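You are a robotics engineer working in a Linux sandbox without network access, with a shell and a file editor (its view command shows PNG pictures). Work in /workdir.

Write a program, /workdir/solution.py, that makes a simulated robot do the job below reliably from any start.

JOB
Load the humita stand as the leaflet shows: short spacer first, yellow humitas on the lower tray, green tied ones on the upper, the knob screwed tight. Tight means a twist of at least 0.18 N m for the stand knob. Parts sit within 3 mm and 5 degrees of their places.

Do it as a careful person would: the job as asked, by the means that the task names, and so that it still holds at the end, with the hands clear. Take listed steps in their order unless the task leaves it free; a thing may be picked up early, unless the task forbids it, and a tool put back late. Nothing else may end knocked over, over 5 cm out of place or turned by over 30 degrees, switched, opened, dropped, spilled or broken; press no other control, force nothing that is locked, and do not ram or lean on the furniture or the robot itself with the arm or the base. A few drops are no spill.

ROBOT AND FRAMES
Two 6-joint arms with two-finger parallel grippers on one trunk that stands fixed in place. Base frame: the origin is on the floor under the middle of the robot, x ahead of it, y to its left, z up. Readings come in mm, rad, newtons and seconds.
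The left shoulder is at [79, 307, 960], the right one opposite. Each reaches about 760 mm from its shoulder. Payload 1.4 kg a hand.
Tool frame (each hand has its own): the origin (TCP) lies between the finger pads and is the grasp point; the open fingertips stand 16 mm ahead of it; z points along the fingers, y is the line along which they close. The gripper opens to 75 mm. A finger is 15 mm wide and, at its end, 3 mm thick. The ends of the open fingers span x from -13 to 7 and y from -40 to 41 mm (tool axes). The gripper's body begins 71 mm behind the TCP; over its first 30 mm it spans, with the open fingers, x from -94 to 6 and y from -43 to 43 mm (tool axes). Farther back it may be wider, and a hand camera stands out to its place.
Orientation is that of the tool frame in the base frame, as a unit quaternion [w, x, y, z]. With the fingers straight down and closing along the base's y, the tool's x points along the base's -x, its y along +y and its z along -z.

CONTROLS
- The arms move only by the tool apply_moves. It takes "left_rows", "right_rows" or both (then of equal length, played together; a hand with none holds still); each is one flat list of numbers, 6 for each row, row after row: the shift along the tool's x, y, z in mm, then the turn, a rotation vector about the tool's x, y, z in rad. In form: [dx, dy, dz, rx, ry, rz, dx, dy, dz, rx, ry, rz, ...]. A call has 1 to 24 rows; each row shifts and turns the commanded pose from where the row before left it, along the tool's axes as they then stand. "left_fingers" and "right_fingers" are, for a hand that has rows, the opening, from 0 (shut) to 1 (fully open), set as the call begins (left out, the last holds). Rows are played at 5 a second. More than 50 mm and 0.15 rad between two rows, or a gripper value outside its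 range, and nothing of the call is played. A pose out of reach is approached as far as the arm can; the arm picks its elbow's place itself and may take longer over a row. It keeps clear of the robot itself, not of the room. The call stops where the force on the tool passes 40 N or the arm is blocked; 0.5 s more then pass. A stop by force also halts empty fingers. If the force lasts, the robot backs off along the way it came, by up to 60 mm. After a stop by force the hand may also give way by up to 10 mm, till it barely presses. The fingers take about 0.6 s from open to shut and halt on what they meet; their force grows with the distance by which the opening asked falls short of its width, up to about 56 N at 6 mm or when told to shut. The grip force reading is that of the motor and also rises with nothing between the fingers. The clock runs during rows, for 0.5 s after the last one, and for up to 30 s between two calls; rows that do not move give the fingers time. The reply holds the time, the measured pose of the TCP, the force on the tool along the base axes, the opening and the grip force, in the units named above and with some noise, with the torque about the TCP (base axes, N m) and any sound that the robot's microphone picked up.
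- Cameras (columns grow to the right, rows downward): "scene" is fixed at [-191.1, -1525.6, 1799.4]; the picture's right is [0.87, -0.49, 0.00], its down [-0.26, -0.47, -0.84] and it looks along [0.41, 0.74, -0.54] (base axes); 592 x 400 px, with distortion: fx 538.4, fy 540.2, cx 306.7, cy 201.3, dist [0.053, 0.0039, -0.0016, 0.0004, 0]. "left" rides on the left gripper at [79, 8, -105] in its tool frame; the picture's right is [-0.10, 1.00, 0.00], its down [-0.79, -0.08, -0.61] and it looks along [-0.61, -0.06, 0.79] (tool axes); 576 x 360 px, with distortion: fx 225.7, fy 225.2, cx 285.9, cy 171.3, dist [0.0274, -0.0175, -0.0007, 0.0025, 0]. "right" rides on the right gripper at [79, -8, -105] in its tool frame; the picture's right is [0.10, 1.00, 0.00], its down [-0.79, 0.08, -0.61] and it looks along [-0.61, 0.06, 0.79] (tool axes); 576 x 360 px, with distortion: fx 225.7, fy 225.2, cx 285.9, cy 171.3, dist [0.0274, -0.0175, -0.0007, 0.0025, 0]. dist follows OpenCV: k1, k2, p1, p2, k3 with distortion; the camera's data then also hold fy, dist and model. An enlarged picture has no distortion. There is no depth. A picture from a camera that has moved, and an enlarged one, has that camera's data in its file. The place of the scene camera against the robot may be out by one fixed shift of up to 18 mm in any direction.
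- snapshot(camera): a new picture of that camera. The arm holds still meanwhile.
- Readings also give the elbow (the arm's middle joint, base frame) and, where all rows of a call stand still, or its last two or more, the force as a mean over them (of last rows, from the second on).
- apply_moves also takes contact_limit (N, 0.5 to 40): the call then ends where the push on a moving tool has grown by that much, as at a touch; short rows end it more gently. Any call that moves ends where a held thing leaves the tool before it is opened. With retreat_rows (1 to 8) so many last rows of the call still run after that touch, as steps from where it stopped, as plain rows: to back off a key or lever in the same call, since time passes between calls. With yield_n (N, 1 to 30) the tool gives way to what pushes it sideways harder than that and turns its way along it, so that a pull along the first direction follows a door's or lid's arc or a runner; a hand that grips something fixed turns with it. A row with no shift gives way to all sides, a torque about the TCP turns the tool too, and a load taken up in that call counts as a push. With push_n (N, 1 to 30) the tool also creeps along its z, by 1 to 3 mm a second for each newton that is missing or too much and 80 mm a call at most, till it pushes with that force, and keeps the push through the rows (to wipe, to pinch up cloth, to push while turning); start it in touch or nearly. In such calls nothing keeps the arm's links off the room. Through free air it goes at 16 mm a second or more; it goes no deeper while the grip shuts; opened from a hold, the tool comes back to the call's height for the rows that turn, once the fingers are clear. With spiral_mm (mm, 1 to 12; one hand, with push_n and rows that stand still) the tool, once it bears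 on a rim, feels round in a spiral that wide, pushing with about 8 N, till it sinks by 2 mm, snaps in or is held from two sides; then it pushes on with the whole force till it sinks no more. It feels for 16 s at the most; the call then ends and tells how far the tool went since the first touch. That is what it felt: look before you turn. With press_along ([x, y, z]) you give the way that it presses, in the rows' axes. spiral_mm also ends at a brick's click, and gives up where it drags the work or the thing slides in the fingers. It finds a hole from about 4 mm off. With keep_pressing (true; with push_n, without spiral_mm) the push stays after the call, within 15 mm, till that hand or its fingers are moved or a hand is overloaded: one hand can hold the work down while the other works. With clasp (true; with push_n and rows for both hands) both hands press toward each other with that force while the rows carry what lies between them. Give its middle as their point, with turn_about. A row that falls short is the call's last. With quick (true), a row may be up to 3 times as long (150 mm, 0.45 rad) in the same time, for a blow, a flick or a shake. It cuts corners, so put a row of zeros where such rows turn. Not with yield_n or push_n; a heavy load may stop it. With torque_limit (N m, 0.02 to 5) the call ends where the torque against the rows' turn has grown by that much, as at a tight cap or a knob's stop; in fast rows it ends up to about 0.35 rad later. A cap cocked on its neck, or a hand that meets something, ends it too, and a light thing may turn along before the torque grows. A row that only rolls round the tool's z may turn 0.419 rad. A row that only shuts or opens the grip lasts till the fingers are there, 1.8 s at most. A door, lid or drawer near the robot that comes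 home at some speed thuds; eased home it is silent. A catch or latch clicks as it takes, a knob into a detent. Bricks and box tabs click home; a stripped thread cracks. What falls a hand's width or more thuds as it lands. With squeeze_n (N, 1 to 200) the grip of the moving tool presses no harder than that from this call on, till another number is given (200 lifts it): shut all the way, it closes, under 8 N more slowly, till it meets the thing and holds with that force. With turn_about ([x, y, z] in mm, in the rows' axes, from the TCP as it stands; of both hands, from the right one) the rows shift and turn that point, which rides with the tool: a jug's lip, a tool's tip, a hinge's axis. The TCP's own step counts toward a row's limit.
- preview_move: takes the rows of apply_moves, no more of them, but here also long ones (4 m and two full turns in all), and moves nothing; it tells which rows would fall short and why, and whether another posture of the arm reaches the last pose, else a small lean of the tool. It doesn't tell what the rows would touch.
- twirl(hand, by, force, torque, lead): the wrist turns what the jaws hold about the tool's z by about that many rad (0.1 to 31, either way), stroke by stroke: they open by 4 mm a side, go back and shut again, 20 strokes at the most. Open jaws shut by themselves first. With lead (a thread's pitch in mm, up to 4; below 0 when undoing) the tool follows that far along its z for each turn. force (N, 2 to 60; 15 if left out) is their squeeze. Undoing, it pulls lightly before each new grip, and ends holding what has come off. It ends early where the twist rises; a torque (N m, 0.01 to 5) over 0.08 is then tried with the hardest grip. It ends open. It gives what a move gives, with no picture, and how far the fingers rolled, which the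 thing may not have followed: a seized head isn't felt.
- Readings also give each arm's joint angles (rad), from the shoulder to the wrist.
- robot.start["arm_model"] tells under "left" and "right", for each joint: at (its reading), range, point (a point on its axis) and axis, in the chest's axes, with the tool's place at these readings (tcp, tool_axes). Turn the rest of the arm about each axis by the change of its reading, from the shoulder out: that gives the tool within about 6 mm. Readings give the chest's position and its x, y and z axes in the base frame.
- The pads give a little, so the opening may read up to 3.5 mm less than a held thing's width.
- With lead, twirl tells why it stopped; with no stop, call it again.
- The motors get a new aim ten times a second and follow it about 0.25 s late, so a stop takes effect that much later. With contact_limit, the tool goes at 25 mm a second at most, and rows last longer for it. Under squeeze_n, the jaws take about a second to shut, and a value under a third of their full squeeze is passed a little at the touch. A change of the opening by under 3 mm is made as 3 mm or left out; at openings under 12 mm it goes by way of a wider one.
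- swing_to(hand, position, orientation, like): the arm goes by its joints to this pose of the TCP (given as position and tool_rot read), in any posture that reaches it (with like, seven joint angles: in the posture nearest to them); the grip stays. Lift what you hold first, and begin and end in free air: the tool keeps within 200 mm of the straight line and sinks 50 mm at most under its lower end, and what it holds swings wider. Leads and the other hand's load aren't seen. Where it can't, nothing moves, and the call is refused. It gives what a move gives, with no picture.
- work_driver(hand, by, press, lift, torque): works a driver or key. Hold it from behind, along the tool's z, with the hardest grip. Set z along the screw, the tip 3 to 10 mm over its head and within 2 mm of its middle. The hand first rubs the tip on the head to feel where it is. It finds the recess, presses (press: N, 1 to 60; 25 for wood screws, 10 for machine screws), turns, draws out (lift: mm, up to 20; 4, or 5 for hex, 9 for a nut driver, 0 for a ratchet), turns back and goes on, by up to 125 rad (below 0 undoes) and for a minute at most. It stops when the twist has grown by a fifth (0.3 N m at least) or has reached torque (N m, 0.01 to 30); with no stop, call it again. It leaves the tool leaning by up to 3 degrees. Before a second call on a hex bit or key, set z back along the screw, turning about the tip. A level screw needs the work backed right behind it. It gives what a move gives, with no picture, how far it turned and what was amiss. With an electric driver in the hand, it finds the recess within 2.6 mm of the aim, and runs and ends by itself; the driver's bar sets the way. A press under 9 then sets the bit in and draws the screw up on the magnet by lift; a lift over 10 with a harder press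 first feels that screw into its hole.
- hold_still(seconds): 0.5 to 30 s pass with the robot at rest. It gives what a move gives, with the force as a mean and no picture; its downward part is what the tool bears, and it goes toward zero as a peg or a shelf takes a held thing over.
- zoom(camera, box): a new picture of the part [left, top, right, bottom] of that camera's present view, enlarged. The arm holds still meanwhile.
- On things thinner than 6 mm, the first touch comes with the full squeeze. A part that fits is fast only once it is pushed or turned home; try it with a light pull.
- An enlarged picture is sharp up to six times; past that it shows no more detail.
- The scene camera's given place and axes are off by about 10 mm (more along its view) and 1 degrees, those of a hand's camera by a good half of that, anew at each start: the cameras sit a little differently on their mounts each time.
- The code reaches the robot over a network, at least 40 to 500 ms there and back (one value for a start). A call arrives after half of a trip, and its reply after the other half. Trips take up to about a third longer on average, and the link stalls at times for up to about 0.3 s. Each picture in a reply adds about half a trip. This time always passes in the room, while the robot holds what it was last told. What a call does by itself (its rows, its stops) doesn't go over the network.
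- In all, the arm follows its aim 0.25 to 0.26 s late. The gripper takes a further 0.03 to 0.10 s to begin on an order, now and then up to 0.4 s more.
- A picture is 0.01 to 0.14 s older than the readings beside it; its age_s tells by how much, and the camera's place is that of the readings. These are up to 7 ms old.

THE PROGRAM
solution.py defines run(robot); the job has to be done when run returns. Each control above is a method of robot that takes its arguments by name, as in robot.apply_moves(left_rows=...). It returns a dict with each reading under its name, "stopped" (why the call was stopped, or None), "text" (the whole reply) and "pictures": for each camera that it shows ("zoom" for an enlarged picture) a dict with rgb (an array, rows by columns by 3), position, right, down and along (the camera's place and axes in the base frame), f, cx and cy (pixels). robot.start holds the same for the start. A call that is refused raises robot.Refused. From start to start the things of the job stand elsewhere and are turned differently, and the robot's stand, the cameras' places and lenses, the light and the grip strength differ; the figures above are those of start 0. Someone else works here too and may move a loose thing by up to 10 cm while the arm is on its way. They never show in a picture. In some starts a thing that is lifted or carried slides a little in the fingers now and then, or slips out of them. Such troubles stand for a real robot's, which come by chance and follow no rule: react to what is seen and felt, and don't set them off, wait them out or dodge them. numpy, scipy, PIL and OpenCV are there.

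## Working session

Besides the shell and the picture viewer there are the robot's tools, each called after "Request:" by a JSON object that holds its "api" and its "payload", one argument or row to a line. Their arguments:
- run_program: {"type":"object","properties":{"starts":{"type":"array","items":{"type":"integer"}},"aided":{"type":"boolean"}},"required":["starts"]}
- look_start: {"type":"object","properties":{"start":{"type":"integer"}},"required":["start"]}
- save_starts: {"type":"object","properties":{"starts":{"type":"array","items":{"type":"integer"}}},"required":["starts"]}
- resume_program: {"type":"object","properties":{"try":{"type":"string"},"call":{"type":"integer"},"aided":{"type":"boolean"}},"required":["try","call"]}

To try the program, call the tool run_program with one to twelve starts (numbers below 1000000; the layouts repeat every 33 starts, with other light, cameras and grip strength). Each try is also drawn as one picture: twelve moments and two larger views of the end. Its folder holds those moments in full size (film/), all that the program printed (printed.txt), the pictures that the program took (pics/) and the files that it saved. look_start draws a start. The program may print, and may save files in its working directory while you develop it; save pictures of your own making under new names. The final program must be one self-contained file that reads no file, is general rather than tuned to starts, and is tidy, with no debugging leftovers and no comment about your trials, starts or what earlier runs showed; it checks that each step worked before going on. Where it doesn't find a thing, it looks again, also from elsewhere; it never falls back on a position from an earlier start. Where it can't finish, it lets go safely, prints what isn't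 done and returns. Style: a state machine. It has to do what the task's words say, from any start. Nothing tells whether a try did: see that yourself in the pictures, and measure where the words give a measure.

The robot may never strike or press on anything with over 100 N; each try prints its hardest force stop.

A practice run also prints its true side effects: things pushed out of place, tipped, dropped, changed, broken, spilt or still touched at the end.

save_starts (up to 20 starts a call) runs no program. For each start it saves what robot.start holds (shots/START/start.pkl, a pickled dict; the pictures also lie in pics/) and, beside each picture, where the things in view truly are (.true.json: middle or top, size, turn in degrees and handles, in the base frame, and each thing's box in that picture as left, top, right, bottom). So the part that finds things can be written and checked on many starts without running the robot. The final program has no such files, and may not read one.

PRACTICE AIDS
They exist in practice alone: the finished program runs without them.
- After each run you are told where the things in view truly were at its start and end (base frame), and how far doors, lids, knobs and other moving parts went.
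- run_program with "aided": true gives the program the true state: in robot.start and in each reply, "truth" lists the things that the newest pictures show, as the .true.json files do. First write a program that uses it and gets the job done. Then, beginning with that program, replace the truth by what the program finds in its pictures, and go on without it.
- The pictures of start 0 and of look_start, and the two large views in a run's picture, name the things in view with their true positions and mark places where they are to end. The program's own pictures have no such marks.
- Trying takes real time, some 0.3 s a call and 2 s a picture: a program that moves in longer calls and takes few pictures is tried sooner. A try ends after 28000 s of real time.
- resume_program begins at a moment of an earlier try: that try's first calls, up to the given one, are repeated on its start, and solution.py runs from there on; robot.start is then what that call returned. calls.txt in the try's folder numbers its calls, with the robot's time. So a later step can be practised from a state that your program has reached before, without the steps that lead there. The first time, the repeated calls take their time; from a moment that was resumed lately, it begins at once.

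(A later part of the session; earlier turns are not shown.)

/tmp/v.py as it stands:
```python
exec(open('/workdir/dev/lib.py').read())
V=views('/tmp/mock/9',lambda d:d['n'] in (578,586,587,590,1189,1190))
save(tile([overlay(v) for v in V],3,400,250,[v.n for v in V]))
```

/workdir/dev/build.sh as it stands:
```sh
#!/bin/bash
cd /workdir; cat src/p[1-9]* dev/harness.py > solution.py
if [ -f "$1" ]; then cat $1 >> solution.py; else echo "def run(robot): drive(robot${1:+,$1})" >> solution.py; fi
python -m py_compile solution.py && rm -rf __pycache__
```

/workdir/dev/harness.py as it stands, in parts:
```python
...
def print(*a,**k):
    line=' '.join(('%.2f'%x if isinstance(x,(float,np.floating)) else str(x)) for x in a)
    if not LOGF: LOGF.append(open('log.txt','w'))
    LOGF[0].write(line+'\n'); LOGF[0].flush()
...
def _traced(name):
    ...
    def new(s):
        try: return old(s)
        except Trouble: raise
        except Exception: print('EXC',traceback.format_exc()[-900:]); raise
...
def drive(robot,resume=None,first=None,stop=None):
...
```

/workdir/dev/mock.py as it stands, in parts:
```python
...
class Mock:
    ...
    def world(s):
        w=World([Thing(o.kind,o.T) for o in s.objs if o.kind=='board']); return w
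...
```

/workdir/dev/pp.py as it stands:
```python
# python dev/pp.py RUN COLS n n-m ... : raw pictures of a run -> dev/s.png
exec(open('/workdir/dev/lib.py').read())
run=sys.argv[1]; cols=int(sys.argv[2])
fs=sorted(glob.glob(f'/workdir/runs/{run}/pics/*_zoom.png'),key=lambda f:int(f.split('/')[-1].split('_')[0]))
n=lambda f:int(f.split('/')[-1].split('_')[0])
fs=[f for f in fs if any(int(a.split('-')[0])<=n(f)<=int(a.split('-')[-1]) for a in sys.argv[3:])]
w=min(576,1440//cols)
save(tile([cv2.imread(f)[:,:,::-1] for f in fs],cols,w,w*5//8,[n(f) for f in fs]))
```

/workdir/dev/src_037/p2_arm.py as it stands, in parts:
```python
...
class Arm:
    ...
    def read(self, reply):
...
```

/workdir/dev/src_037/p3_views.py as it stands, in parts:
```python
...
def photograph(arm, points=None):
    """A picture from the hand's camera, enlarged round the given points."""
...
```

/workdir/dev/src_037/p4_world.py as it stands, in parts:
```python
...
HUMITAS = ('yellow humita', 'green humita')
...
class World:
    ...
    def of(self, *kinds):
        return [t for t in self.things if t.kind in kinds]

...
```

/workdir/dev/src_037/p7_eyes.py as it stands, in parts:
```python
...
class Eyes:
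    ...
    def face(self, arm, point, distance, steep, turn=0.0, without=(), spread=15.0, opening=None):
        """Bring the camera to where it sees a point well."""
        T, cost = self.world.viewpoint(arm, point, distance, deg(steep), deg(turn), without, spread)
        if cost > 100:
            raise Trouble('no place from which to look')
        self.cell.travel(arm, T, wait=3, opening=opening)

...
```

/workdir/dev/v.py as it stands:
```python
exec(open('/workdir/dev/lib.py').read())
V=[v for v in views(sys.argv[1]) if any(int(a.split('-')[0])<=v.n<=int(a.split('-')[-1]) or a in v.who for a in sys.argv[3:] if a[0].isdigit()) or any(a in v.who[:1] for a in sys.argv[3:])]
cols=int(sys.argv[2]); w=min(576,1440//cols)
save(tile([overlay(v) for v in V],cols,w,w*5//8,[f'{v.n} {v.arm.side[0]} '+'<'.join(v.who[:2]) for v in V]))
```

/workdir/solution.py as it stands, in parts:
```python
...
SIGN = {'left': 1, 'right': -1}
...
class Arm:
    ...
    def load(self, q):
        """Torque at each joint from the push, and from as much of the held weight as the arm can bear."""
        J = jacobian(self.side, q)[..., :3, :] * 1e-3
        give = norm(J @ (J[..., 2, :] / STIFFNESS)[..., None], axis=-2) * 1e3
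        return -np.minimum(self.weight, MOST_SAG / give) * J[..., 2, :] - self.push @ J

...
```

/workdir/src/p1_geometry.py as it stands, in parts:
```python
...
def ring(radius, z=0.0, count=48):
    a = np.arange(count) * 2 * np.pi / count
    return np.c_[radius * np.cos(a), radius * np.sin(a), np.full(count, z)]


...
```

View /workdir/dev/s.png

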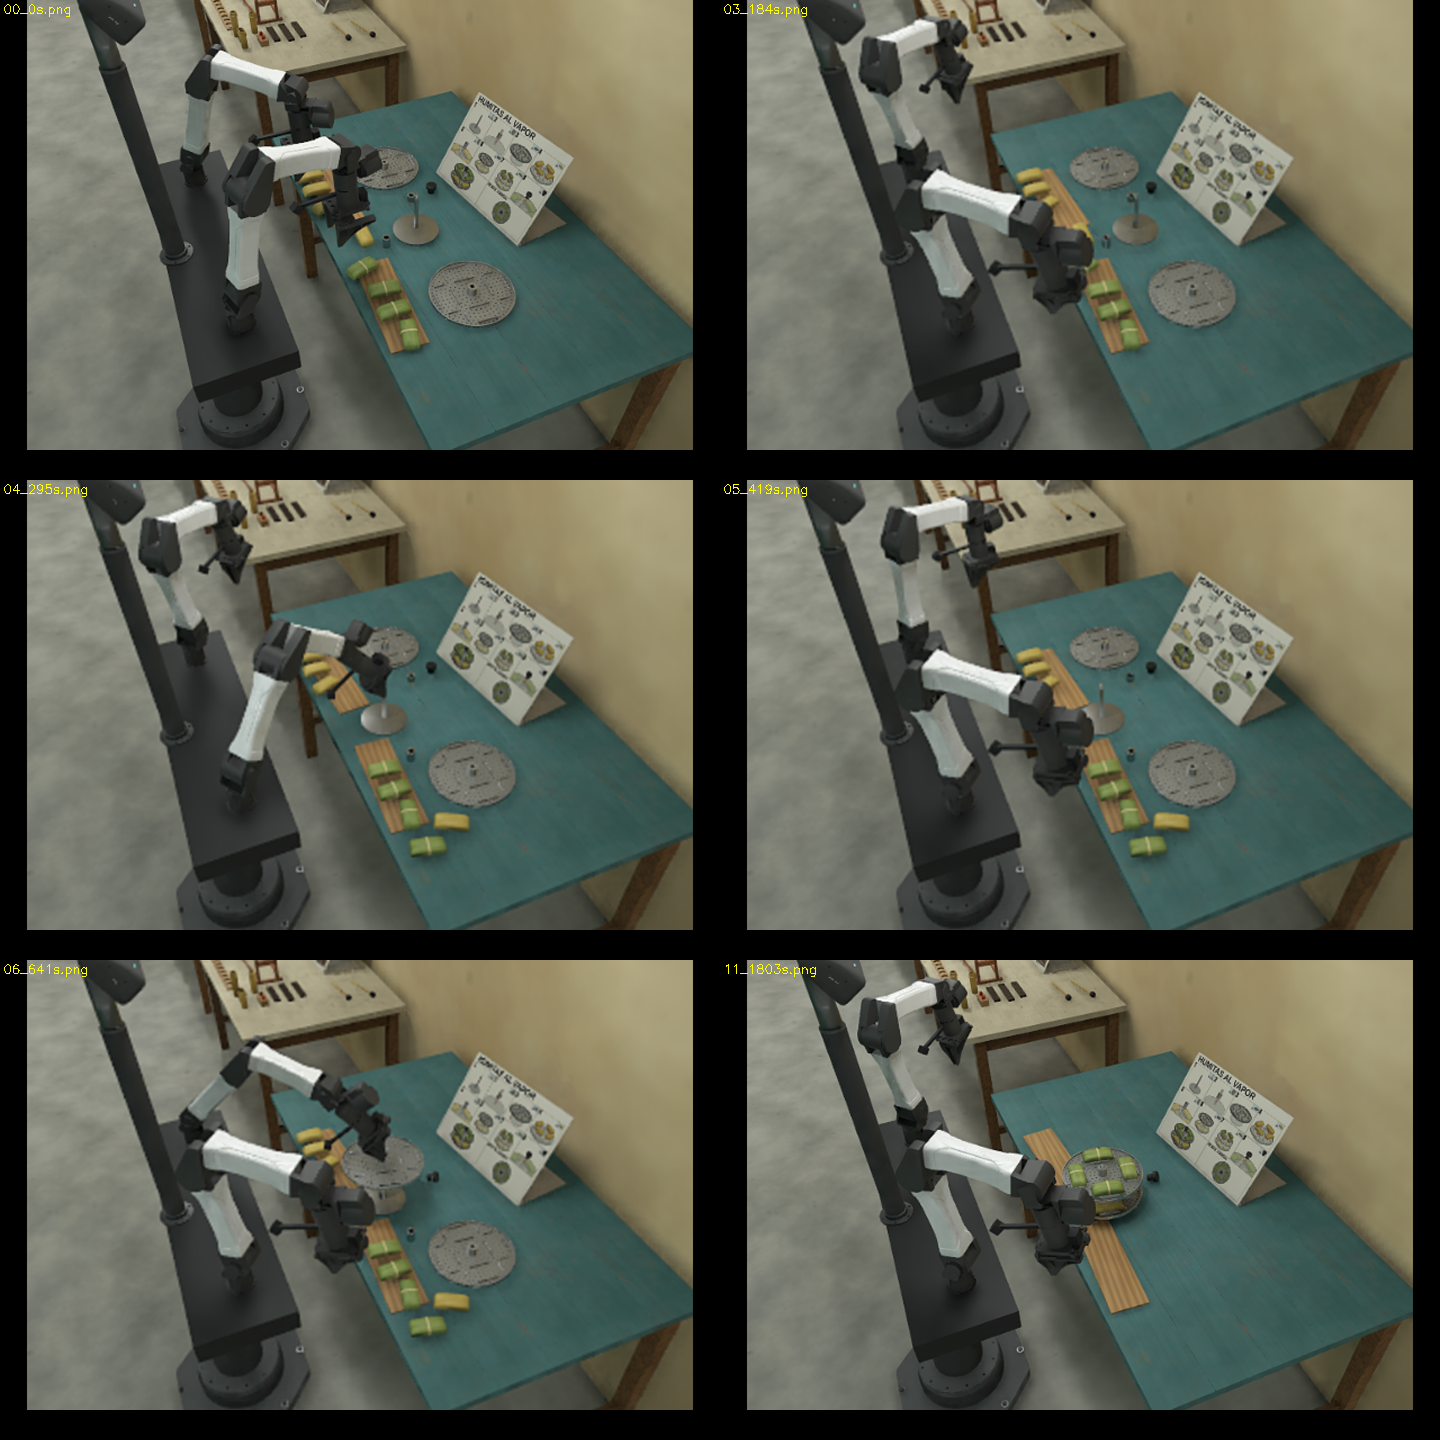

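```bash
cd /workdir; awk '$2>440 && $2<640 {printf "%s:%d:%s ",$1,$2,substr($4,1,1)}' runs/039_start136/calls.txt; python dev/pp.py 039_start136 6 330-425; cat dev/lay.py; cat dev/mock.py
```

```text
255:441:a 256:441:z 257:441:z 258:444:a 259:444:z 260:447:a 261:447:z 262:451:a 263:451:z 264:466:a 265:471:a 266:471:z 267:475:a 268:475:z 269:478:a 270:478:z 271:480:a 272:481:s 273:481:z 274:483:a 275:485:a 276:487:a 277:491:a 278:491:s 279:492:a 280:493:a 281:494:a 282:496:a 283:498:a 284:500:a 285:504:a 286:508:a 287:510:a 288:511:a 289:514:a 290:515:a 291:517:a 292:521:a 293:525:a 294:526:a 295:528:a 296:530:a 297:533:a 298:534:a 299:537:a 300:540:a 301:540:z 302:545:a 303:545:z 304:549:a 305:550:s 306:552:a 307:557:a 308:561:a 309:563:a 310:568:a 311:568:z 312:568:z 313:571:a 314:571:z 315:571:z 316:574:a 317:574:z 318:574:z 319:576:a 320:576:z 321:576:z 322:579:a 323:582:a 324:582:z 325:582:z 326:584:a 327:584:z 328:584:z 329:587:a 330:587:z 331:588:z 332:590:a 333:590:z 334:590:z 335:593:a 336:593:z 337:596:a 338:596:z 339:600:a 340:600:z 341:608:a 342:614:a 343:614:z 344:617:a 345:618:z 346:621:a 347:621:z 348:623:a 349:624:s 350:624:z 351:626:a 352:627:a 353:630:a 354:630:z 355:635:a 356:635:z 357:637:a 358:638:a 359:639:a exec(open('/workdir/dev/lib.py').read())
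NAMES={'steamer stand foot':'foot','steamer tray':'tray','short spacer':'short spacer','long spacer':'long spacer','stand knob':'knob','cheese humita':'yellow humita','sweet humita':'green humita','cheese humita board':'board','sweet humita board':'board'}
def layout(n):
    seen={}
    for f in glob.glob('/workdir/shots/%d/pics/*.true.json'%n):
        for t in json.load(open(f))['things']:
            if t['name'] in NAMES: seen[t['name'],tuple(t['centre'])]=t
    w=World([Thing(NAMES[t['name']],upright(*t['centre'][:2],TABLE,deg(t['yaw']))) for t in seen.values()])
    for t in w.things:
        if t.kind!='foot': t.pose[2,3]=w.support(t.kind,t.pose)[0]
    B=np.mean([t.xy for t in w.of('board')],0); w.corners=np.array([(B[0]-100,B[1]-720),(B[0]+700,B[1]-720),(B[0]+700,B[1]+720),(B[0]-100,B[1]+720)])
    w.back=max([t.xy[0] + SHAPES[t.kind][0][2] for t in w.things] + [520])
    return w
def plot(w,extra=()):
    im=np.full((380,760,3),255,'u1'); P=lambda p:np.c_[380-p[:,1]/2,440-p[:,0]/2].astype('i4')
    for t in w.things:
        cv2.polylines(im,[cv2.convexHull(P(apply(t.pose,t.rim())))],True,{'y':(200,170,0),'g':(0,150,0),'k':(0,0,0),'l':(255,0,0),'s':(255,0,255)}.get(t.kind[0],(120,120,120)),1)
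    for s in SIGN:
        cv2.polylines(im,[P(ring(720,0,200)+shoulder(s))],True,(160,160,255),1)
    for e in extra: cv2.polylines(im,[P(np.array(e))],False,(0,0,255),1)
    return im
if __name__=='__main__':
    for n in range(33):
        w=layout(n); print(n,' '.join('%s(%.0f,%.0f)r%.0f'%(t.kind[:2],*t.xy,min(norm(t.xy-shoulder(s)[:2]) for s in SIGN)) for t in w.things if min(norm(t.xy-shoulder(s)[:2]) for s in SIGN)>655),end=' | ')
    save(tile([plot(layout(n)) for n in (4,13)],2,640,320))
"""Offline stand-in: python dev/mock.py LAYOUT [slip rate] [moves] -> /tmp/mock/LAYOUT/log.txt"""
import sys,os,json,glob
_ARGS=sys.argv[1:]
os.makedirs('/tmp/mock/'+_ARGS[0],exist_ok=True); os.chdir('/tmp/mock/'+_ARGS[0]); os.system('rm -f *')
for _f in sorted(glob.glob('/workdir/src/p*.py'))+['/workdir/dev/harness.py']: exec(compile(open(_f).read(),_f,'exec'))
COL={'table':(92,138,133),'board':(222,160,100),'yellow humita':(222,186,84),'green humita':(140,150,62),'steel':(172,166,154),'knob':(44,44,46),'floor':(190,170,140)}
def box(l,w,z0,z1): return np.c_[tuple(grid((-l,l),(-w,w),(z0,z1)))].astype(float)
def cyl(r,z0,z1,n=40): return np.vstack([ring(r,z0,n),ring(r,z1,n)])
class Obj:
    def __init__(s,kind,T): s.kind,s.T,s.on,s.hand,s.turned=kind,T,None,None,0.0
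class Mock:
    class Refused(Exception): pass
    def __init__(s,seed,slip,moves):
        s.rng=np.random.default_rng(seed); s.slip,s.moves=slip,moves; seen={}
        for f in glob.glob('/workdir/shots/%d/pics/*.true.json'%(seed%33)):
            for t in json.load(open(f))['things']:
                if t['name'] in NAMES: seen[t['name'],tuple(t['centre'])]=t
        s.objs=[Obj(NAMES[t['name']],upright(*t['centre'][:2],TABLE,deg(t['yaw']))) for t in seen.values()]
        s.foot=next(o for o in s.objs if o.kind=='foot')
        for o in s.objs: s.rest(o)
        B=np.mean([o.T[:2,3] for o in s.objs if o.kind=='board'],0); s.table=(B[0]-100,B[0]+700,B[1]-720,B[1]+720)
        s.cal={k:Calibration(k,s.rng.normal(size=len(Calibration.SPREAD))*np.r_[[.3]*12,0,.15,.15,1,.7,.7,[.3]*18]) for k in SIGN}
        for k,c in s.cal.items():
            if 'FAR' in os.environ: c.x[3:6]=(-float(os.environ['FAR'])/15,0,0); s.cal[k]=Calibration(k,c.x)
        s.q={k:np.array([0.1*SIGN[k],0.13,1.75,1.26,0,0]) for k in SIGN}; s.cmd={k:forward(k,q) for k,q in s.q.items()}
        s.play={k:np.zeros(6) for k in SIGN}; s.width={k:75.0 for k in SIGN}; s.held={k:None for k in SIGN}; s.clock=0.0; s.mz=0.1
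        s.start=s.reply(); s.start['pictures']={k:dict(f=225.7,cx=285.9,cy=171.3) for k in SIGN}
    def world(s):
        w=World([Thing(o.kind,o.T) for o in s.objs if o.kind=='board']); return w
    def stack(s): return sorted((o for o in s.objs if o.on is s.foot),key=lambda o:o.T[2,3])
    def rest(s,o):
        T=o.T; xy=T[:2,3]; st=s.stack(); trays=[t for t in st if t.kind=='tray' and t is not o]; yaw=yaw_of(T); o.on=None
        if o.kind in SPACERS+('tray','knob') and norm(xy-s.foot.T[:2,3])<6 and T[2,3]>TABLE+5:
            z=st[-1].T[2,3]+SHAPES[st[-1].kind][-1][3] if st else TABLE+14
            if o.kind=='tray': yaw=yaw+np.clip(wrap(yaw_of(s.foot.T)-yaw,np.pi/2),-1,1)+s.rng.uniform(-.06,.06)
            if o.kind=='knob': z=max(z,TABLE+139.4-o.turned/6.283*1.25)
            o.T=upright(*s.foot.T[:2,3],z,yaw); o.on=s.foot
        elif trays and o.kind in SMALL and norm(xy-trays[-1].T[:2,3])<115 and T[2,3]>trays[-1].T[2,3]-5:
            d=xy-trays[-1].T[:2,3]; xy=xy-d+d/norm(d)*max(norm(d),62)
            o.T=upright(*xy,trays[-1].T[2,3]+TRAY_FLOOR,yaw); o.on=trays[-1]
        else:
            o.T=upright(*xy,s.world().support(o.kind,T)[0] if o.kind!='foot' else TABLE,yaw)
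    def tool(s,k): return s.cal[k].tool(s.q[k],s.play[k])
    def reply(s,stopped=None):
        r=dict(clock=s.clock,stopped=stopped,text='',pictures={})
        for k,q in s.q.items():
            g=SIGN[k]; r[k+'_joint angles']=np.round([-g*q[0],q[1],0,q[2],q[3],np.pi/2-g*q[4],-g*q[5]],3); r[k+'_position']=forward(k,q)[:3,3].round(1)
            r[k+'_contact_force']=np.zeros(3); r[k+'_moment']=np.array([0,0,s.mz]); r[k+'_gripper_width']=s.width[k]; r[k+'_finger_force']=0.0
        return r
    def place(s,o,T):
        m=T@inv(o.T)
        for p in s.objs:
            if p.on is o: s.place(p,m@p.T)
        o.T=T
    def step(s,k):
        arm=next(a for a in JOB.arms if a.side==k); q0=s.q[k]; eq=inverse(k,s.cmd[k]); eq[2]=max(eq[2],.3); q=q0
        if s.held[k] and s.held[k].kind=='knob' and s.held[k].turned>0 and not arm.push.any() and getattr(s,'pushed',0): s.pushed-=1; s.clock+=.2; return
        if arm.push.any(): s.pushed=3
        for _ in range(3): e=eq-arm.sag(q); f=arm.friction(q)*s.rng.uniform(.9,1.02,6); q=np.clip(q0,e-f,e+f)
        s.q[k]=np.clip(q,Q_MIN-.2,Q_MAX+.05); s.play[k]=play_after(s.play[k],[q0,s.q[k]]); s.clock+=.2; o=s.held[k]; s.mz=.1
        if not o and s.width[k]>70:
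            T=s.tool(k); E=np.vstack([apply(T,np.c_[np.full(80,7.),np.full(80,y),np.linspace(16,-62,80)]) for y in (-37.5,37.5)])
            for p in s.objs:
                if p.kind in SPACERS+('knob',) and p.on is None and (E[:,2]<p.T[2,3]+33).any():
                    d=p.T[:2,3]-E[E[:,2]<p.T[2,3]+33,:2]; d=d[norm(d,axis=1).argmin()]; R=min(12,SHAPES[p.kind][0][2])
                    if norm(d)<R: p.T=shift(*d*(R/norm(d)-1))@p.T
        if o:
            T=s.tool(k)@o.rel
            if o.kind=='foot':
                if arm.push.any(): s.place(o,upright(*T[:2,3],TABLE,yaw_of(T)))
                else: s.q[k]=q0
            elif o.kind=='tray' and getattr(o,'sq',0): s.place(o,upright(*o.T[:3,3],yaw_of(T)))
            elif o.kind=='knob' and norm(T[:2,3]-s.foot.T[:2,3])<6 and (T[2,3]<TABLE+141 or o.turned>2):
                o.turned=max(0,o.turned-wrap(yaw_of(T)-yaw_of(o.T))); o.T=upright(*s.foot.T[:2,3],TABLE+max(132,139.4-o.turned/6.283*1.25),yaw_of(T))
                s.mz=.1+max(0,np.degrees(o.turned)-7.4/1.25*360)*.011
            else:
                moved=norm(T[:3,3]-o.T[:3,3]); o.T=T
                if T[2,3]>TABLE+15 and s.rng.random()<s.slip*moved/400:
                    s.held[k]=None; s.width[k]=0.0; o.T=shift(*s.rng.normal(size=2)*6)@T@spin(2,s.rng.normal()*.2); s.rest(o); s.fallen(o); print('  ** slip',o.kind,o.T[:3,3])
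                    return 'the held thing left the tool'
    def fallen(s,o): pass
    def fingers(s,k,v):
        o=s.held[k]
        if o and v*75>GRIPS[o.kind].width:
            s.held[k]=None
            if getattr(o,'sq',0): o.sq=0
            elif o.kind!='foot': s.rest(o)
        elif o: return
        T=s.tool(k); s.width[k]=v*75
        for o in sorted(s.objs,key=lambda o:o.kind=='foot') if v==0 else ():
            if o.kind=='board': continue
            p=apply(inv(o.T)@T,PINCH); h=SHAPES[o.kind][-1][3]
            if o.kind=='tray' and o.on is s.foot and norm(p[:2])<10 and 0<p[2]<h+3: o.sq=1; o.rel=inv(T)@o.T; s.held[k]=o; s.width[k]=26.6; break
            if (abs(p[0])<40 and abs(p[1])<14 if o.kind in HUMITAS else norm(p[:2])<10) and 0<p[2]<h+3 and (o.kind=='foot')==(p[2]>80) and (o.on is not s.foot or o.kind=='knob'):
                if o.on is not s.foot and o.kind!='foot': o.T=shift(*-T[:2,1]*apply(inv(T),apply(o.T,(0,0,p[2])))[1])@o.T
                if o.kind in HUMITAS: o.T=o.T@spin(2,wrap(heading(T[:3,1])-yaw_of(o.T),np.pi/2))
                o.rel=inv(T)@o.T; o.on=None; s.held[k]=o; s.width[k]=GRIPS[o.kind].width-.5; break
    def apply_moves(s,left_rows=None,right_rows=None,left_fingers=None,right_fingers=None,**opt):
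        k='left' if left_rows else 'right'; rows=np.reshape(left_rows or right_rows,(-1,6)); v=left_fingers if left_rows else right_fingers
        assert 1<=len(rows)<=24 and norm(rows[:,:3],axis=1).max()<=50 and norm(rows[:,3:],axis=1).max()<=.15 and np.isfinite(rows).all()
        if v is not None: s.fingers(k,v)
        for r in rows:
            s.cmd[k]=s.cmd[k]@pose(r[:3],r[3:]); why=s.step(k)
            if why: s.cmd[k]=forward(k,s.q[k]); return s.reply(why)
        s.clock+=.8; t=JOB.transfer
        if t and not t.thing.fitted and len(rows)>8 and not s.held[k] and s.rng.random()<s.moves:
            o=min(s.objs,key=lambda o:norm(o.T[:3,3]-t.thing.pose[:3,3])+1e3*(o.kind=='board'))
            for _ in range(30 if o.on is None else 0):
                d=np.r_[s.rng.uniform(-70,70,2),0]; T=shift(*d)@o.T@spin(2,s.rng.normal()*.3); rim=apply(T,Thing(o.kind,T).rim())
                if side_gaps(rim,[Thing(p.kind,p.T).prisms()[0] for p in s.objs if p is not o and p.on is None and (p.kind!='board' or o.kind in('tray','foot'))]+[(s.foot.T[0,3],s.foot.T[1,3],0,0,0,120*(o is not s.foot))]).min()>5 and rim[:,0].min()>s.table[0] and min(norm(T[:3,3]-shoulder(a)) for a in SIGN)<690:
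                    s.place(o,T); o is s.foot or s.rest(o); print('  ** moved',o.kind,d); break
        return s.reply()
    def swing_to(s,hand,position,orientation,like=None):
        s.cmd[hand]=pose(position,Rotation.from_quat(np.roll(orientation,-1)).as_rotvec()); s.step(hand); return s.reply()
    def zoom(s,camera,box):
        z=576/(box[2]-box[0]); f=225.7*z; c=(np.array([285.9,171.3])-box[:2])*z; G=forward(camera,s.q[camera])@CAMERA_MOUNT[camera]; s.clock+=.6
        r=s.reply(); r['pictures']={'zoom':dict(rgb=s.render(camera,f,c),f=f,cx=c[0],cy=c[1],position=G[:3,3],right=G[:3,0],down=G[:3,1],along=G[:3,2])}; return r
    def render(s,k,f,c):
        C=s.tool(k)@s.cal[k].mount; eye=C[:3,3]; B=inv(C); im=np.empty((360,576,3),'u1'); im[:]=COL['floor']
        def poly(P,col,shade=1.0):
            p=apply(B,P)
            if p[:,2].max()<12: return
            if p[:,2].min()<10:
                a,b=p[p[:,2]>=10][:,None],p[p[:,2]<10][None]; p=np.vstack([a[:,0],(a+(b-a)*((a[...,2:]-10)/(a[...,2:]-b[...,2:]))).reshape(-1,3)])
            uv=cv2.convexHull((c+f*p[:,:2]/p[:,2:]).astype('f4'))
            if np.abs(uv).max()>3000:
                n,uv=cv2.intersectConvexConvex(uv,np.array([(-9,-9),(600,-9),(600,400),(-9,400)],'f4'))
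                if uv is None or len(uv)<3: return
            m=uv.reshape(-1,2).mean(0); d=uv.reshape(-1,2)-m; uv=m+d*np.maximum(0,1-.5/(norm(d,axis=1,keepdims=True)+1e-6))
            cv2.fillConvexPoly(im,np.round(uv*16).astype('i4'),tuple(float(x*shade) for x in col),cv2.LINE_AA,4)
        x0,x1,y0,y1=s.table; poly(np.c_[tuple(grid((x0,x1),(y0,y1),[TABLE]))],COL['table']); S=COL['steel']; items=[]
        def rod(T,z0):
            if z0<128:
                for j,F in enumerate(T@spin(2,np.arange(4)*np.pi/2)):
                    if apply(inv(F),eye)[0]>5: poly(apply(F,[(5,y,z) for y in(-5,5) for z in(z0,128)]),S,.55+.2*(j%2))
                poly(apply(T,np.vstack([box(5,5,128,128),box(4,4,130,130)])),S,1.2)
            poly(apply(T,cyl(4,max(z0,130),144)),S,.68); poly(apply(T,np.vstack([ring(4,144),ring(3,146)])),S,.9); poly(apply(T,ring(3,146)),S,1.25)
        def draw(o):
            T=o.T
            if o.kind=='board': poly(apply(T,box(160,52.5,0,6)),COL['board'])
            elif o.kind=='foot': poly(apply(T,cyl(70,0,10)),S)
            elif o.kind in HUMITAS: poly(apply(T,HUMITA_SHAPE),COL[o.kind])
            elif o.kind=='knob': poly(apply(T,cyl(10.7,0,17)),COL['knob']); poly(apply(T,np.vstack([cyl(17.6,17,30),ring(15,33)])),COL['knob'])
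            elif o.kind in SPACERS:
                h=SHAPES[o.kind][0][3]; e=h*(apply(inv(T),eye)[2]>h/2); poly(apply(T,cyl(12,0,h)),(100,128,130)); poly(apply(T,ring(12.2,e)),S,1.1); poly(apply(T,ring(7.6,e)),(40,62,62))
            else:
                poly(apply(T,cyl(118,0,8,72)),S); h=ring(2.2,0,8)
                for p in HOLES if norm(eye-T[:3,3])<750 else (): poly(apply(T,p+h),(60,60,58))
                for P in T@POCKETS:
                    for x,y,a,b in FENCES: poly(apply(P@shift(x,y),box(a,b,0,8)),S,.82)
        def hub(T): poly(apply(T,cyl(13.5,3,30)),S,.8); poly(apply(T,ring(13.5,30)),S,1.1); poly(apply(T,box(5.5,5.5,30,30)),(50,50,50))
        on=[o for o in s.objs if norm(o.T[:2,3]-s.foot.T[:2,3])<6 and o is not s.foot and o.T[2,3]<TABLE+146]
        for o in s.objs:
            flat=o.kind in('board','foot','tray'); z=o.T[2,3]-TABLE; far=-norm(o.T[:2,3]-eye[:2]); lev=0 if z<12 else z-TRAY_FLOOR*(o.kind in HUMITAS)
            items.append((round(lev/8),not flat,far,draw,(o,)))
            if o.kind=='tray': items.append((round(lev/8),True,far,hub,(o.T,)))
        top=max([10]+[o.T[2,3]-TABLE+SHAPES[o.kind][-1][3] for o in on])
        if top<146: items.append((max(round(o.T[2,3]-TABLE)/8 for o in on+[s.foot])+.6,True,0,rod,(s.foot.T,top)))
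        for it in sorted(items,key=lambda i:i[:3]): it[3](*it[4])
        for g in(1,-1): poly(apply(s.tool(k),finger_points(s.width[k],g)),(48,50,52))
        return np.clip(cv2.GaussianBlur(im,(0,0),.7)+s.rng.normal(size=im.shape).astype('f4')*2,0,255).astype('u1')
    def verdict(s):
        out=[]
        for o in s.objs:
            if o.kind in HUMITAS and o.on:
                X=min((inv(o.on.T@P)@o.T for P in POCKETS),key=lambda X:norm(X[:2,3])); out.append('%s%.0f %.1f'%(o.kind[0],o.on.T[2,3]-TABLE,norm(X[:2,3])))
        print('#### stack',[o.kind for o in s.stack()],out,'knob',[round(np.degrees(o.turned)-7.4/1.25*360) for o in s.objs if o.kind=='knob'])
if os.path.exists('/workdir/dev/mock_extra.py'): exec(open('/workdir/dev/mock_extra.py').read())
LIMIT=1e9; Pk.dump=lambda *a:None
M=Mock(int(_ARGS[0]),*map(float,(_ARGS[1:]+['0','0'])[:2])); drive(M); M.verdict()
import resource; print('#### cpu %.0f rss %d'%(time.process_time(),resource.getrusage(0).ru_maxrss//1024))
```

View /workdir/dev/s.png

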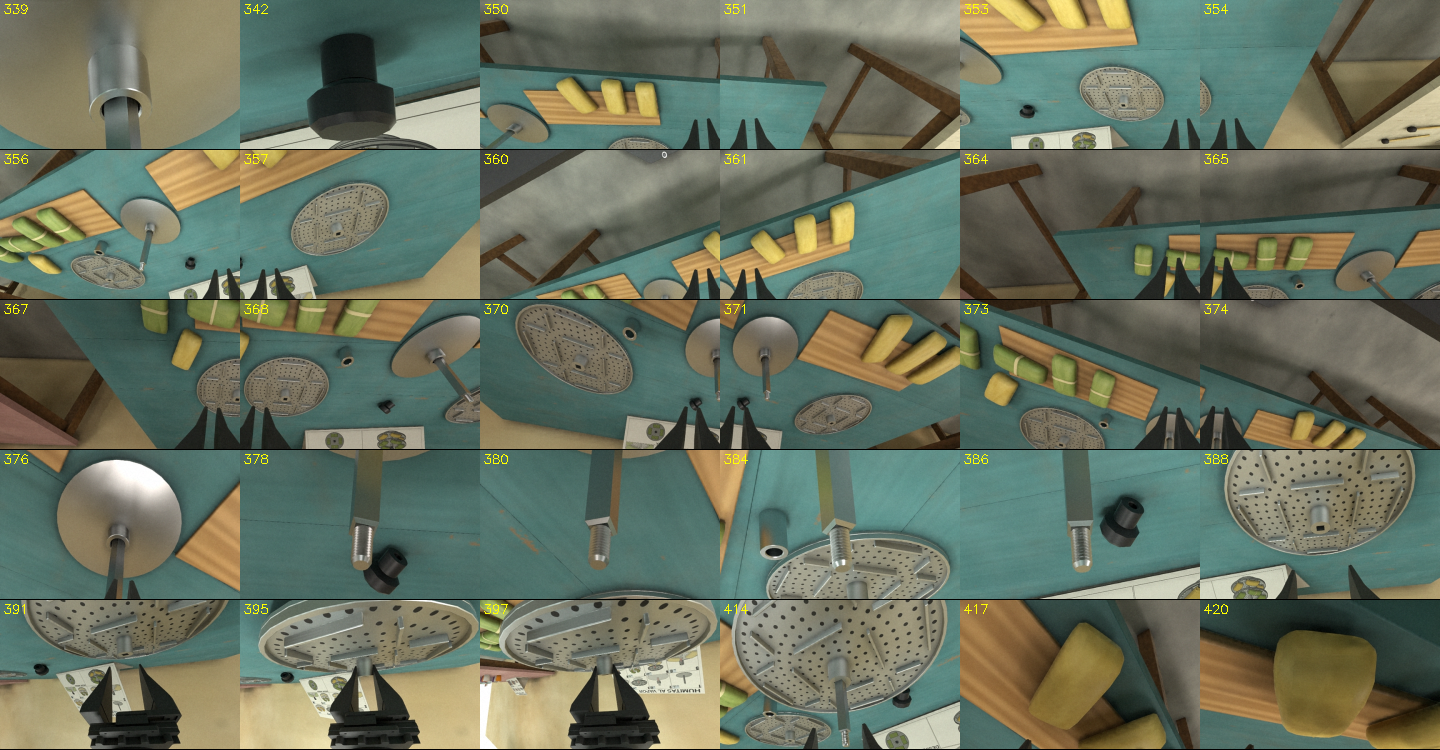

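```bash
cd /workdir; for d in runs/02[6-9]* runs/03*; do t=$(cat $d/log.txt $d/printed.txt 2>/dev/null | grep -E '^Trouble' | sed 's/Trouble: //' | cut -c1-48 | uniq -c | sed 's/  */ /g' | head -5 | paste -sd';'); [ -n "$t" ] && echo "${d#runs/}: $t"; done; python dev/pp.py 039_start135 6 100-230
```

```text
026_start12:  1 the tray is not in the hand
026_start22:  1 the yellow humita is not in the hand
026_start3:  1 the long spacer sticks on the rod
027_start11:  16 _() takes 3 positional arguments but 5 were give
027_start14:  1 the foot is not where it was; 1 the tray is not in the hand; 14 _() takes 3 positional arguments but 5 were give
027_start15:  4 the pictures of the trays do not tell how the ar; 12 _() takes 3 positional arguments but 5 were give
027_start16:  16 _() takes 3 positional arguments but 5 were give
027_start17:  16 _() takes 3 positional arguments but 5 were give
027_start18:  16 _() takes 3 positional arguments but 5 were give
027_start5:  16 _() takes 3 positional arguments but 5 were give
027_start6:  16 _() takes 3 positional arguments but 5 were give
027_start8:  16 _() takes 3 positional arguments but 5 were give
028_start0:  1 no way to move the green humita; 1 the right arm was stopped: stopped in row 4 (rig; 1 the green humita is not in the hand; 1 the right arm was stopped: stopped in row 5 (rig; 1 the green humita is not in the hand
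028_start11:  2 the yellow humita is not in the hand; 1 the yellow humita is not where it was; 1 the left arm was stopped: stopped in row 5 (left; 1 the yellow humita is not in the hand; 1 the yellow humita is not where it was
028_start14:  1 the foot is not where it was; 4 no way to move the yellow humita; 1 the left arm was stopped: stopped in row 5 (left
028_start15:  2 the left arm was stopped: stopped in row 8 (left; 7 the left arm was stopped on its way: stopped in ; 1 the left arm was stopped: stopped in row 8 (left; 6 the left arm was stopped on its way: stopped in 
028_start16:  2 no way to move the green humita; 1 the right arm was stopped: stopped in row 5 (rig; 1 the green humita is not in the hand; 1 the right arm was stopped: stopped in row 5 (rig; 1 the green humita is not in the hand
028_start18:  1 a pose is out of reach; 2 no way to move the green humita; 1 the green humita is not in the hand; 2 no way to move the green humita; 1 the green humita is not where it was
028_start2:  1 the yellow humita is not in the hand; 1 the long spacer is not where it was
028_start5:  1 the short spacer sticks on the rod; 1 the left arm was stopped: stopped in row 5 (left; 1 the green humita is not in the hand; 8 no way to move the green humita
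028_start6:  1 the right arm was stopped: stopped in row 5 (rig; 1 the yellow humita is not in the hand; 1 no way to move the yellow humita; 1 the yellow humita does not show on the tray; 1 the yellow humita is not where it was
028_start8:  1 the foot is not where it was; 3 the hand does not get to the tray
028_start9:  4 a pose is out of reach; 7 no way to move the green humita; 2 the green humita is not where it was; 1 the hand does not get to the green humita; 1 no way to move the green humita
029_start19:  1 the hand does not get to the tray; 1 the yellow humita is not in the hand; 1 cannot find: long spacer
029_start21:  1 the yellow humita is not where it was; 2 no free way for the left arm
029_start25:  1 the yellow humita is not in the hand
029_start27:  1 the green humita is not in the hand
029_start28:  1 the knob is not where it was
029_start29:  1 the hand does not get to the green humita
029_start31:  1 the yellow humita is not in the hand; 1 the left arm was stopped: stopped in row 8 (left; 1 the yellow humita is not in the hand
029_start4:  15 no way to move the knob
034_start66:  1 the hand does not get to the foot; 1 no free way for the right arm; 13 no way to move the green humita
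034_start69:  1 the foot is not where it was; 1 the short spacer sticks on the rod
034_start70:  1 the short spacer sticks on the rod; 1 the hand does not get to the yellow humita
034_start71:  1 the yellow humita is not in the hand; 1 the knob is not on its seat; 13 no way to move the knob
034_start72:  1 the tray is not in the hand; 2 the yellow humita is not in the hand
034_start73:  1 the green humita is not in the hand
034_start74:  1 the yellow humita is not in the hand; 1 the tray is not in the hand
034_start79:  1 the yellow humita is not where it was; 14 no way to move the long spacer
034_start81:  1 the long spacer is not where it was
034_start90:  1 the right arm was stopped: stopped in row 6 (rig; 4 a pose is out of reach; 1 the right arm was stopped: stopped in row 8 (rig; 1 a pose is out of reach; 1 the right arm was stopped: stopped in row 10 (ri
035_start116:  1 the short spacer sticks on the rod
035_start119:  1 the short spacer is not where it was
035_start120:  1 the yellow humita is not in the hand; 1 the hand does not get to the green humita
036_start108:  1 the yellow humita is not in the hand; 1 the hand does not get to the yellow humita; 1 the green humita is not in the hand
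036_start111:  1 the foot is not where it was; 2 the short spacer sticks on the rod; 1 the tray is not in the hand; 1 the yellow humita is not in the hand; 1 the hand does not get to the yellow humita
036_start122:  1 the short spacer is not where it was
036_start124:  1 the long spacer is not where it was
036_start126:  1 the green humita is not where it was
036_start127:  1 the hand does not get to the tray
036_start128:  1 the foot is not where it was; 1 the yellow humita is not in the hand; 1 the green humita is not in the hand
038_start103:  1 the short spacer sticks on the rod
038_start112:  3 no way to move the long spacer
038_start145:  3 no way to move the long spacer
039_start129:  1 the green humita is not in the hand; 14 cannot find: green humita
039_start130:  2 the long spacer sticks on the rod
039_start133:  1 the green humita is not in the hand
039_start134:  1 the yellow humita is not in the hand; 1 the green humita is not in the hand
039_start135:  1 the knob is not where it was; 14 cannot find: knob
039_start136:  1 the short spacer sticks on the rod; 14 no way to move the knob
039_start139:  1 the green humita is not where it was; 1 no way to move the green humita
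039_start140:  1 the green humita is not in the hand
```

View /workdir/dev/s.png

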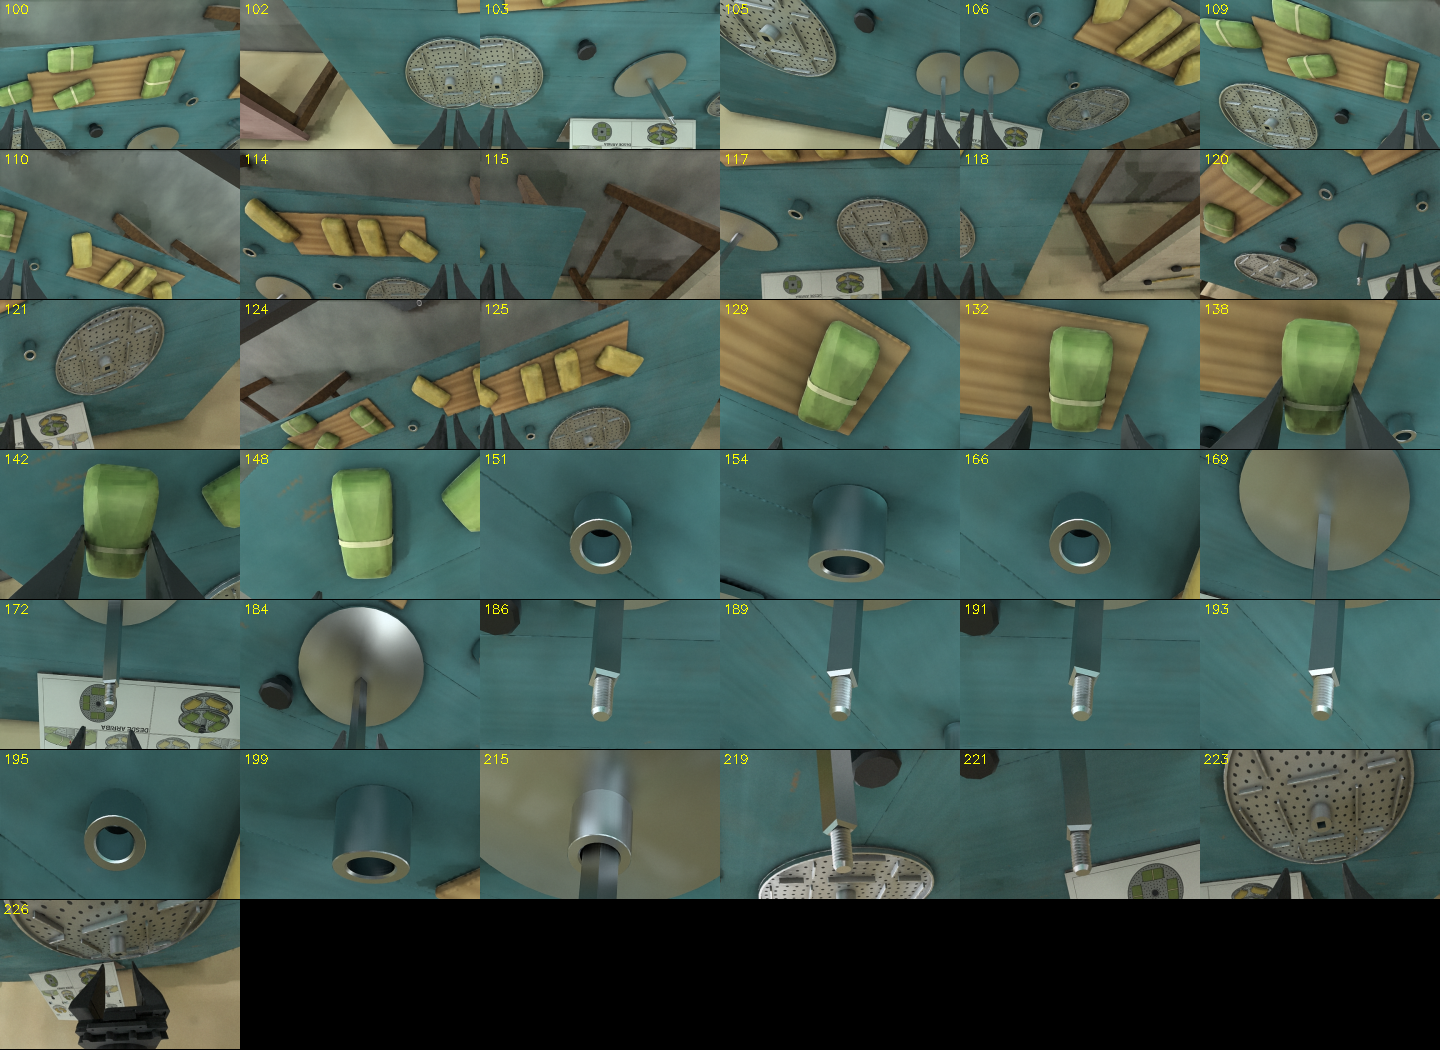

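```bash
cd /workdir; cp -r src dev/src_039; sed -n 92,112p runs/039_start129/calls.txt | tr '\n' ';'; cat > /tmp/run.py <<'E'
def run(robot):
    def stop(job,state):
        if state.__name__!='recover': return False
        arm=job.arms[0]
        for turn,steep in ((0,58),(-40,50),(40,50),(0,75)):
            job.eyes.face(arm,np.array([500,-280,765.]),230,steep,turn,job.world.of(*HUMITAS),48)
            photograph(arm,np.array([490,-295,760.])+ring(90))
        return True
    drive(robot,stop=stop)
E
dev/build.sh /tmp/run.py; python - <<'E'
import json
for l in open('/workdir/runs/039_start129/calls.txt').read().split('\n')[108:124]: print(l)
E
```

```text
92 138.8 s apply_moves;93 141.7 s apply_moves;94 141.8 s zoom;95 141.9 s zoom;96 144.4 s apply_moves;97 144.5 s zoom;98 144.6 s zoom;99 147.7 s apply_moves;100 147.8 s zoom;101 147.9 s zoom;102 150.4 s apply_moves;103 150.5 s zoom;104 150.7 s zoom;105 183.5 s apply_moves;106 187.2 s apply_moves;107 187.3 s zoom;108 191.8 s apply_moves;109 192.6 s swing_to;110 192.8 s zoom;111 194.9 s apply_moves;112 198.0 s apply_moves;109 192.6 s swing_to
110 192.8 s zoom
111 194.9 s apply_moves
112 198.0 s apply_moves
113 200.0 s apply_moves
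114 200.1 s zoom
115 204.0 s apply_moves
116 204.8 s swing_to
117 206.5 s apply_moves
118 207.7 s apply_moves
119 209.5 s apply_moves
120 212.7 s apply_moves
121 212.8 s zoom
122 213.0 s zoom
123 215.4 s apply_moves
124 215.5 s zoom
```

```bash
cd /workdir; cat runs/039_start129/pics/000_left.json; echo; cat >> dev/harness.py <<'E'
def lenses(robot,run):
    import json
    robot.start.setdefault('pictures',{})
    for s in SIGN: robot.start['pictures'].setdefault(s,json.load(open('/workdir/runs/%s/pics/000_%s.json'%(run,s))))
E
sed -i 's/^def run(robot):/def run(robot):\n    lenses(robot,"039_start129")/' /tmp/run.py; dev/build.sh /tmp/run.py; tail -12 solution.py
```

```text
{"position": [184.8, 83.6, 1110.9], "right": [0.1081, 0.9942, 0.0017], "down": [0.7795, -0.0858, 0.6205], "along": [0.617, -0.0658, -0.7842], "f": 225.7, "cx": 285.9, "cy": 171.3, "fy": 225.2, "dist": [0.0274, -0.0175, -0.0007, 0.0025, 0], "model": "radial", "age_s": 0.02}
    robot.start.setdefault('pictures',{})
    for s in SIGN: robot.start['pictures'].setdefault(s,json.load(open('/workdir/runs/%s/pics/000_%s.json'%(run,s))))
def run(robot):
    lenses(robot,"039_start129")
    def stop(job,state):
        if state.__name__!='recover': return False
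        arm=job.arms[0]
        for turn,steep in ((0,58),(-40,50),(40,50),(0,75)):
            job.eyes.face(arm,np.array([500,-280,765.]),230,steep,turn,job.world.of(*HUMITAS),48)
            photograph(arm,np.array([490,-295,760.])+ring(90))
        return True
    drive(robot,stop=stop)
```

Request:
{"api": "resume_program", "payload": {
  "try": "039_start129",
  "call": 119,
  "aided": true
}}

```text
start 129: the program ran to its end; ended at 431 s after 143 calls; force stops 0; side effects: none; picture: runs/040_start129/film.png
truly, at the start (base frame, mm): steamer stand foot middle [699.0, -61.0, 813.0], turned 36.0 degrees; short spacer middle [552.0, -15.0, 751.0], turned 166.0 degrees; steamer tray middle [667.0, 232.0, 755.0], turned -94.0 degrees; cheese humita middle [419.0, -61.0, 752.0], turned -162.0 degrees; cheese humita middle [540.0, 424.0, 752.0], turned 149.0 degrees; cheese humita middle [398.0, 76.0, 756.0], turned 89.0 degrees; cheese humita middle [433.0, 252.0, 758.0], turned -97.0 degrees; long spacer middle [408.0, -140.0, 758.0], turned -19.0 degrees; steamer tray middle [679.0, -329.0, 755.0], turned -5.0 degrees; sweet humita middle [478.0, -221.0, 758.0], turned -80.0 degrees; sweet humita middle [468.0, -327.0, 758.0], turned -5.0 degrees; sweet humita middle [468.0, -423.0, 758.0], turned -176.0 degrees; sweet humita middle [436.0, -540.0, 756.0], turned -165.0 degrees; stand knob middle [519.0, -108.0, 756.0], turned 45.0 degrees; cheese humita board middle [462.0, 145.0, 743.0], turned -90.0 degrees; sweet humita board middle [468.0, -366.0, 743.0], turned -91.0 degrees
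truly, at the end (base frame, mm): steamer stand foot middle [699.0, -61.0, 813.0], turned 36.0 degrees; short spacer middle [552.0, -15.0, 751.0], turned 166.0 degrees; steamer tray middle [667.0, 232.0, 755.0], turned -94.0 degrees; cheese humita middle [419.0, -61.0, 752.0], turned -162.0 degrees; cheese humita middle [540.0, 424.0, 752.0], turned 149.0 degrees; cheese humita middle [398.0, 76.0, 756.0], turned 89.0 degrees; cheese humita middle [433.0, 252.0, 758.0], turned -97.0 degrees; long spacer middle [408.0, -140.0, 758.0], turned -19.0 degrees; steamer tray middle [679.0, -329.0, 755.0], turned -5.0 degrees; sweet humita middle [511.0, -273.0, 769.0], turned -105.0 degrees; sweet humita middle [468.0, -328.0, 758.0], turned -5.0 degrees; sweet humita middle [468.0, -423.0, 758.0], turned -176.0 degrees; sweet humita middle [436.0, -540.0, 756.0], turned -165.0 degrees; stand knob middle [519.0, -108.0, 756.0], turned 45.0 degrees; sweet humita board middle [468.0, -366.0, 743.0], turned -91.0 degrees; cheese humita board middle [462.0, 145.0, 743.0], turned -90.0 degrees
```

```bash
cd /workdir; cat runs/040_start129/log.txt | cut -c1-330; ls runs/040_start129; python dev/v.py 040_start129 2 135-143
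```

```text
#### call 0 t=0 real 0 cpu 1 calibrate
  cal True [14, 12] 0.25
#### call 79 t=331 real 231 cpu 13 survey
  things bo(455,144) bo(460,-369) tr(660,228) tr(670,-333) fo(690,-65) ye(393,74) ye(410,-63) ye(425,249) ye(534,421) gr(425,-542) gr(458,-426) gr(458,-330) kn(511,-110) lo(399,-142) sh(543,-18) missing ['green humita'] spot None
  things bo(454,144) bo(459,-371) tr(660,229) tr(669,-333) fo(690,-65) ye(535,421) ye(392,74) ye(410,-63) ye(425,250) gr(424,-542) gr(458,-426) gr(458,-330) kn(511,-111) lo(399,-143) sh(543,-18) missing ['green humita'] spot None
Trouble: cannot find: green humita
#### call 135 t=407 real 392 cpu 29 recover
#### end call 143 t=431 real 431 done False troubles 1
calls.txt
ck_0000.pkl
ck_0079.pkl
ck_0135.pkl
end_0143.pkl
film
film.png
log.txt
pics
printed.txt
solution.py
views.pkl
```

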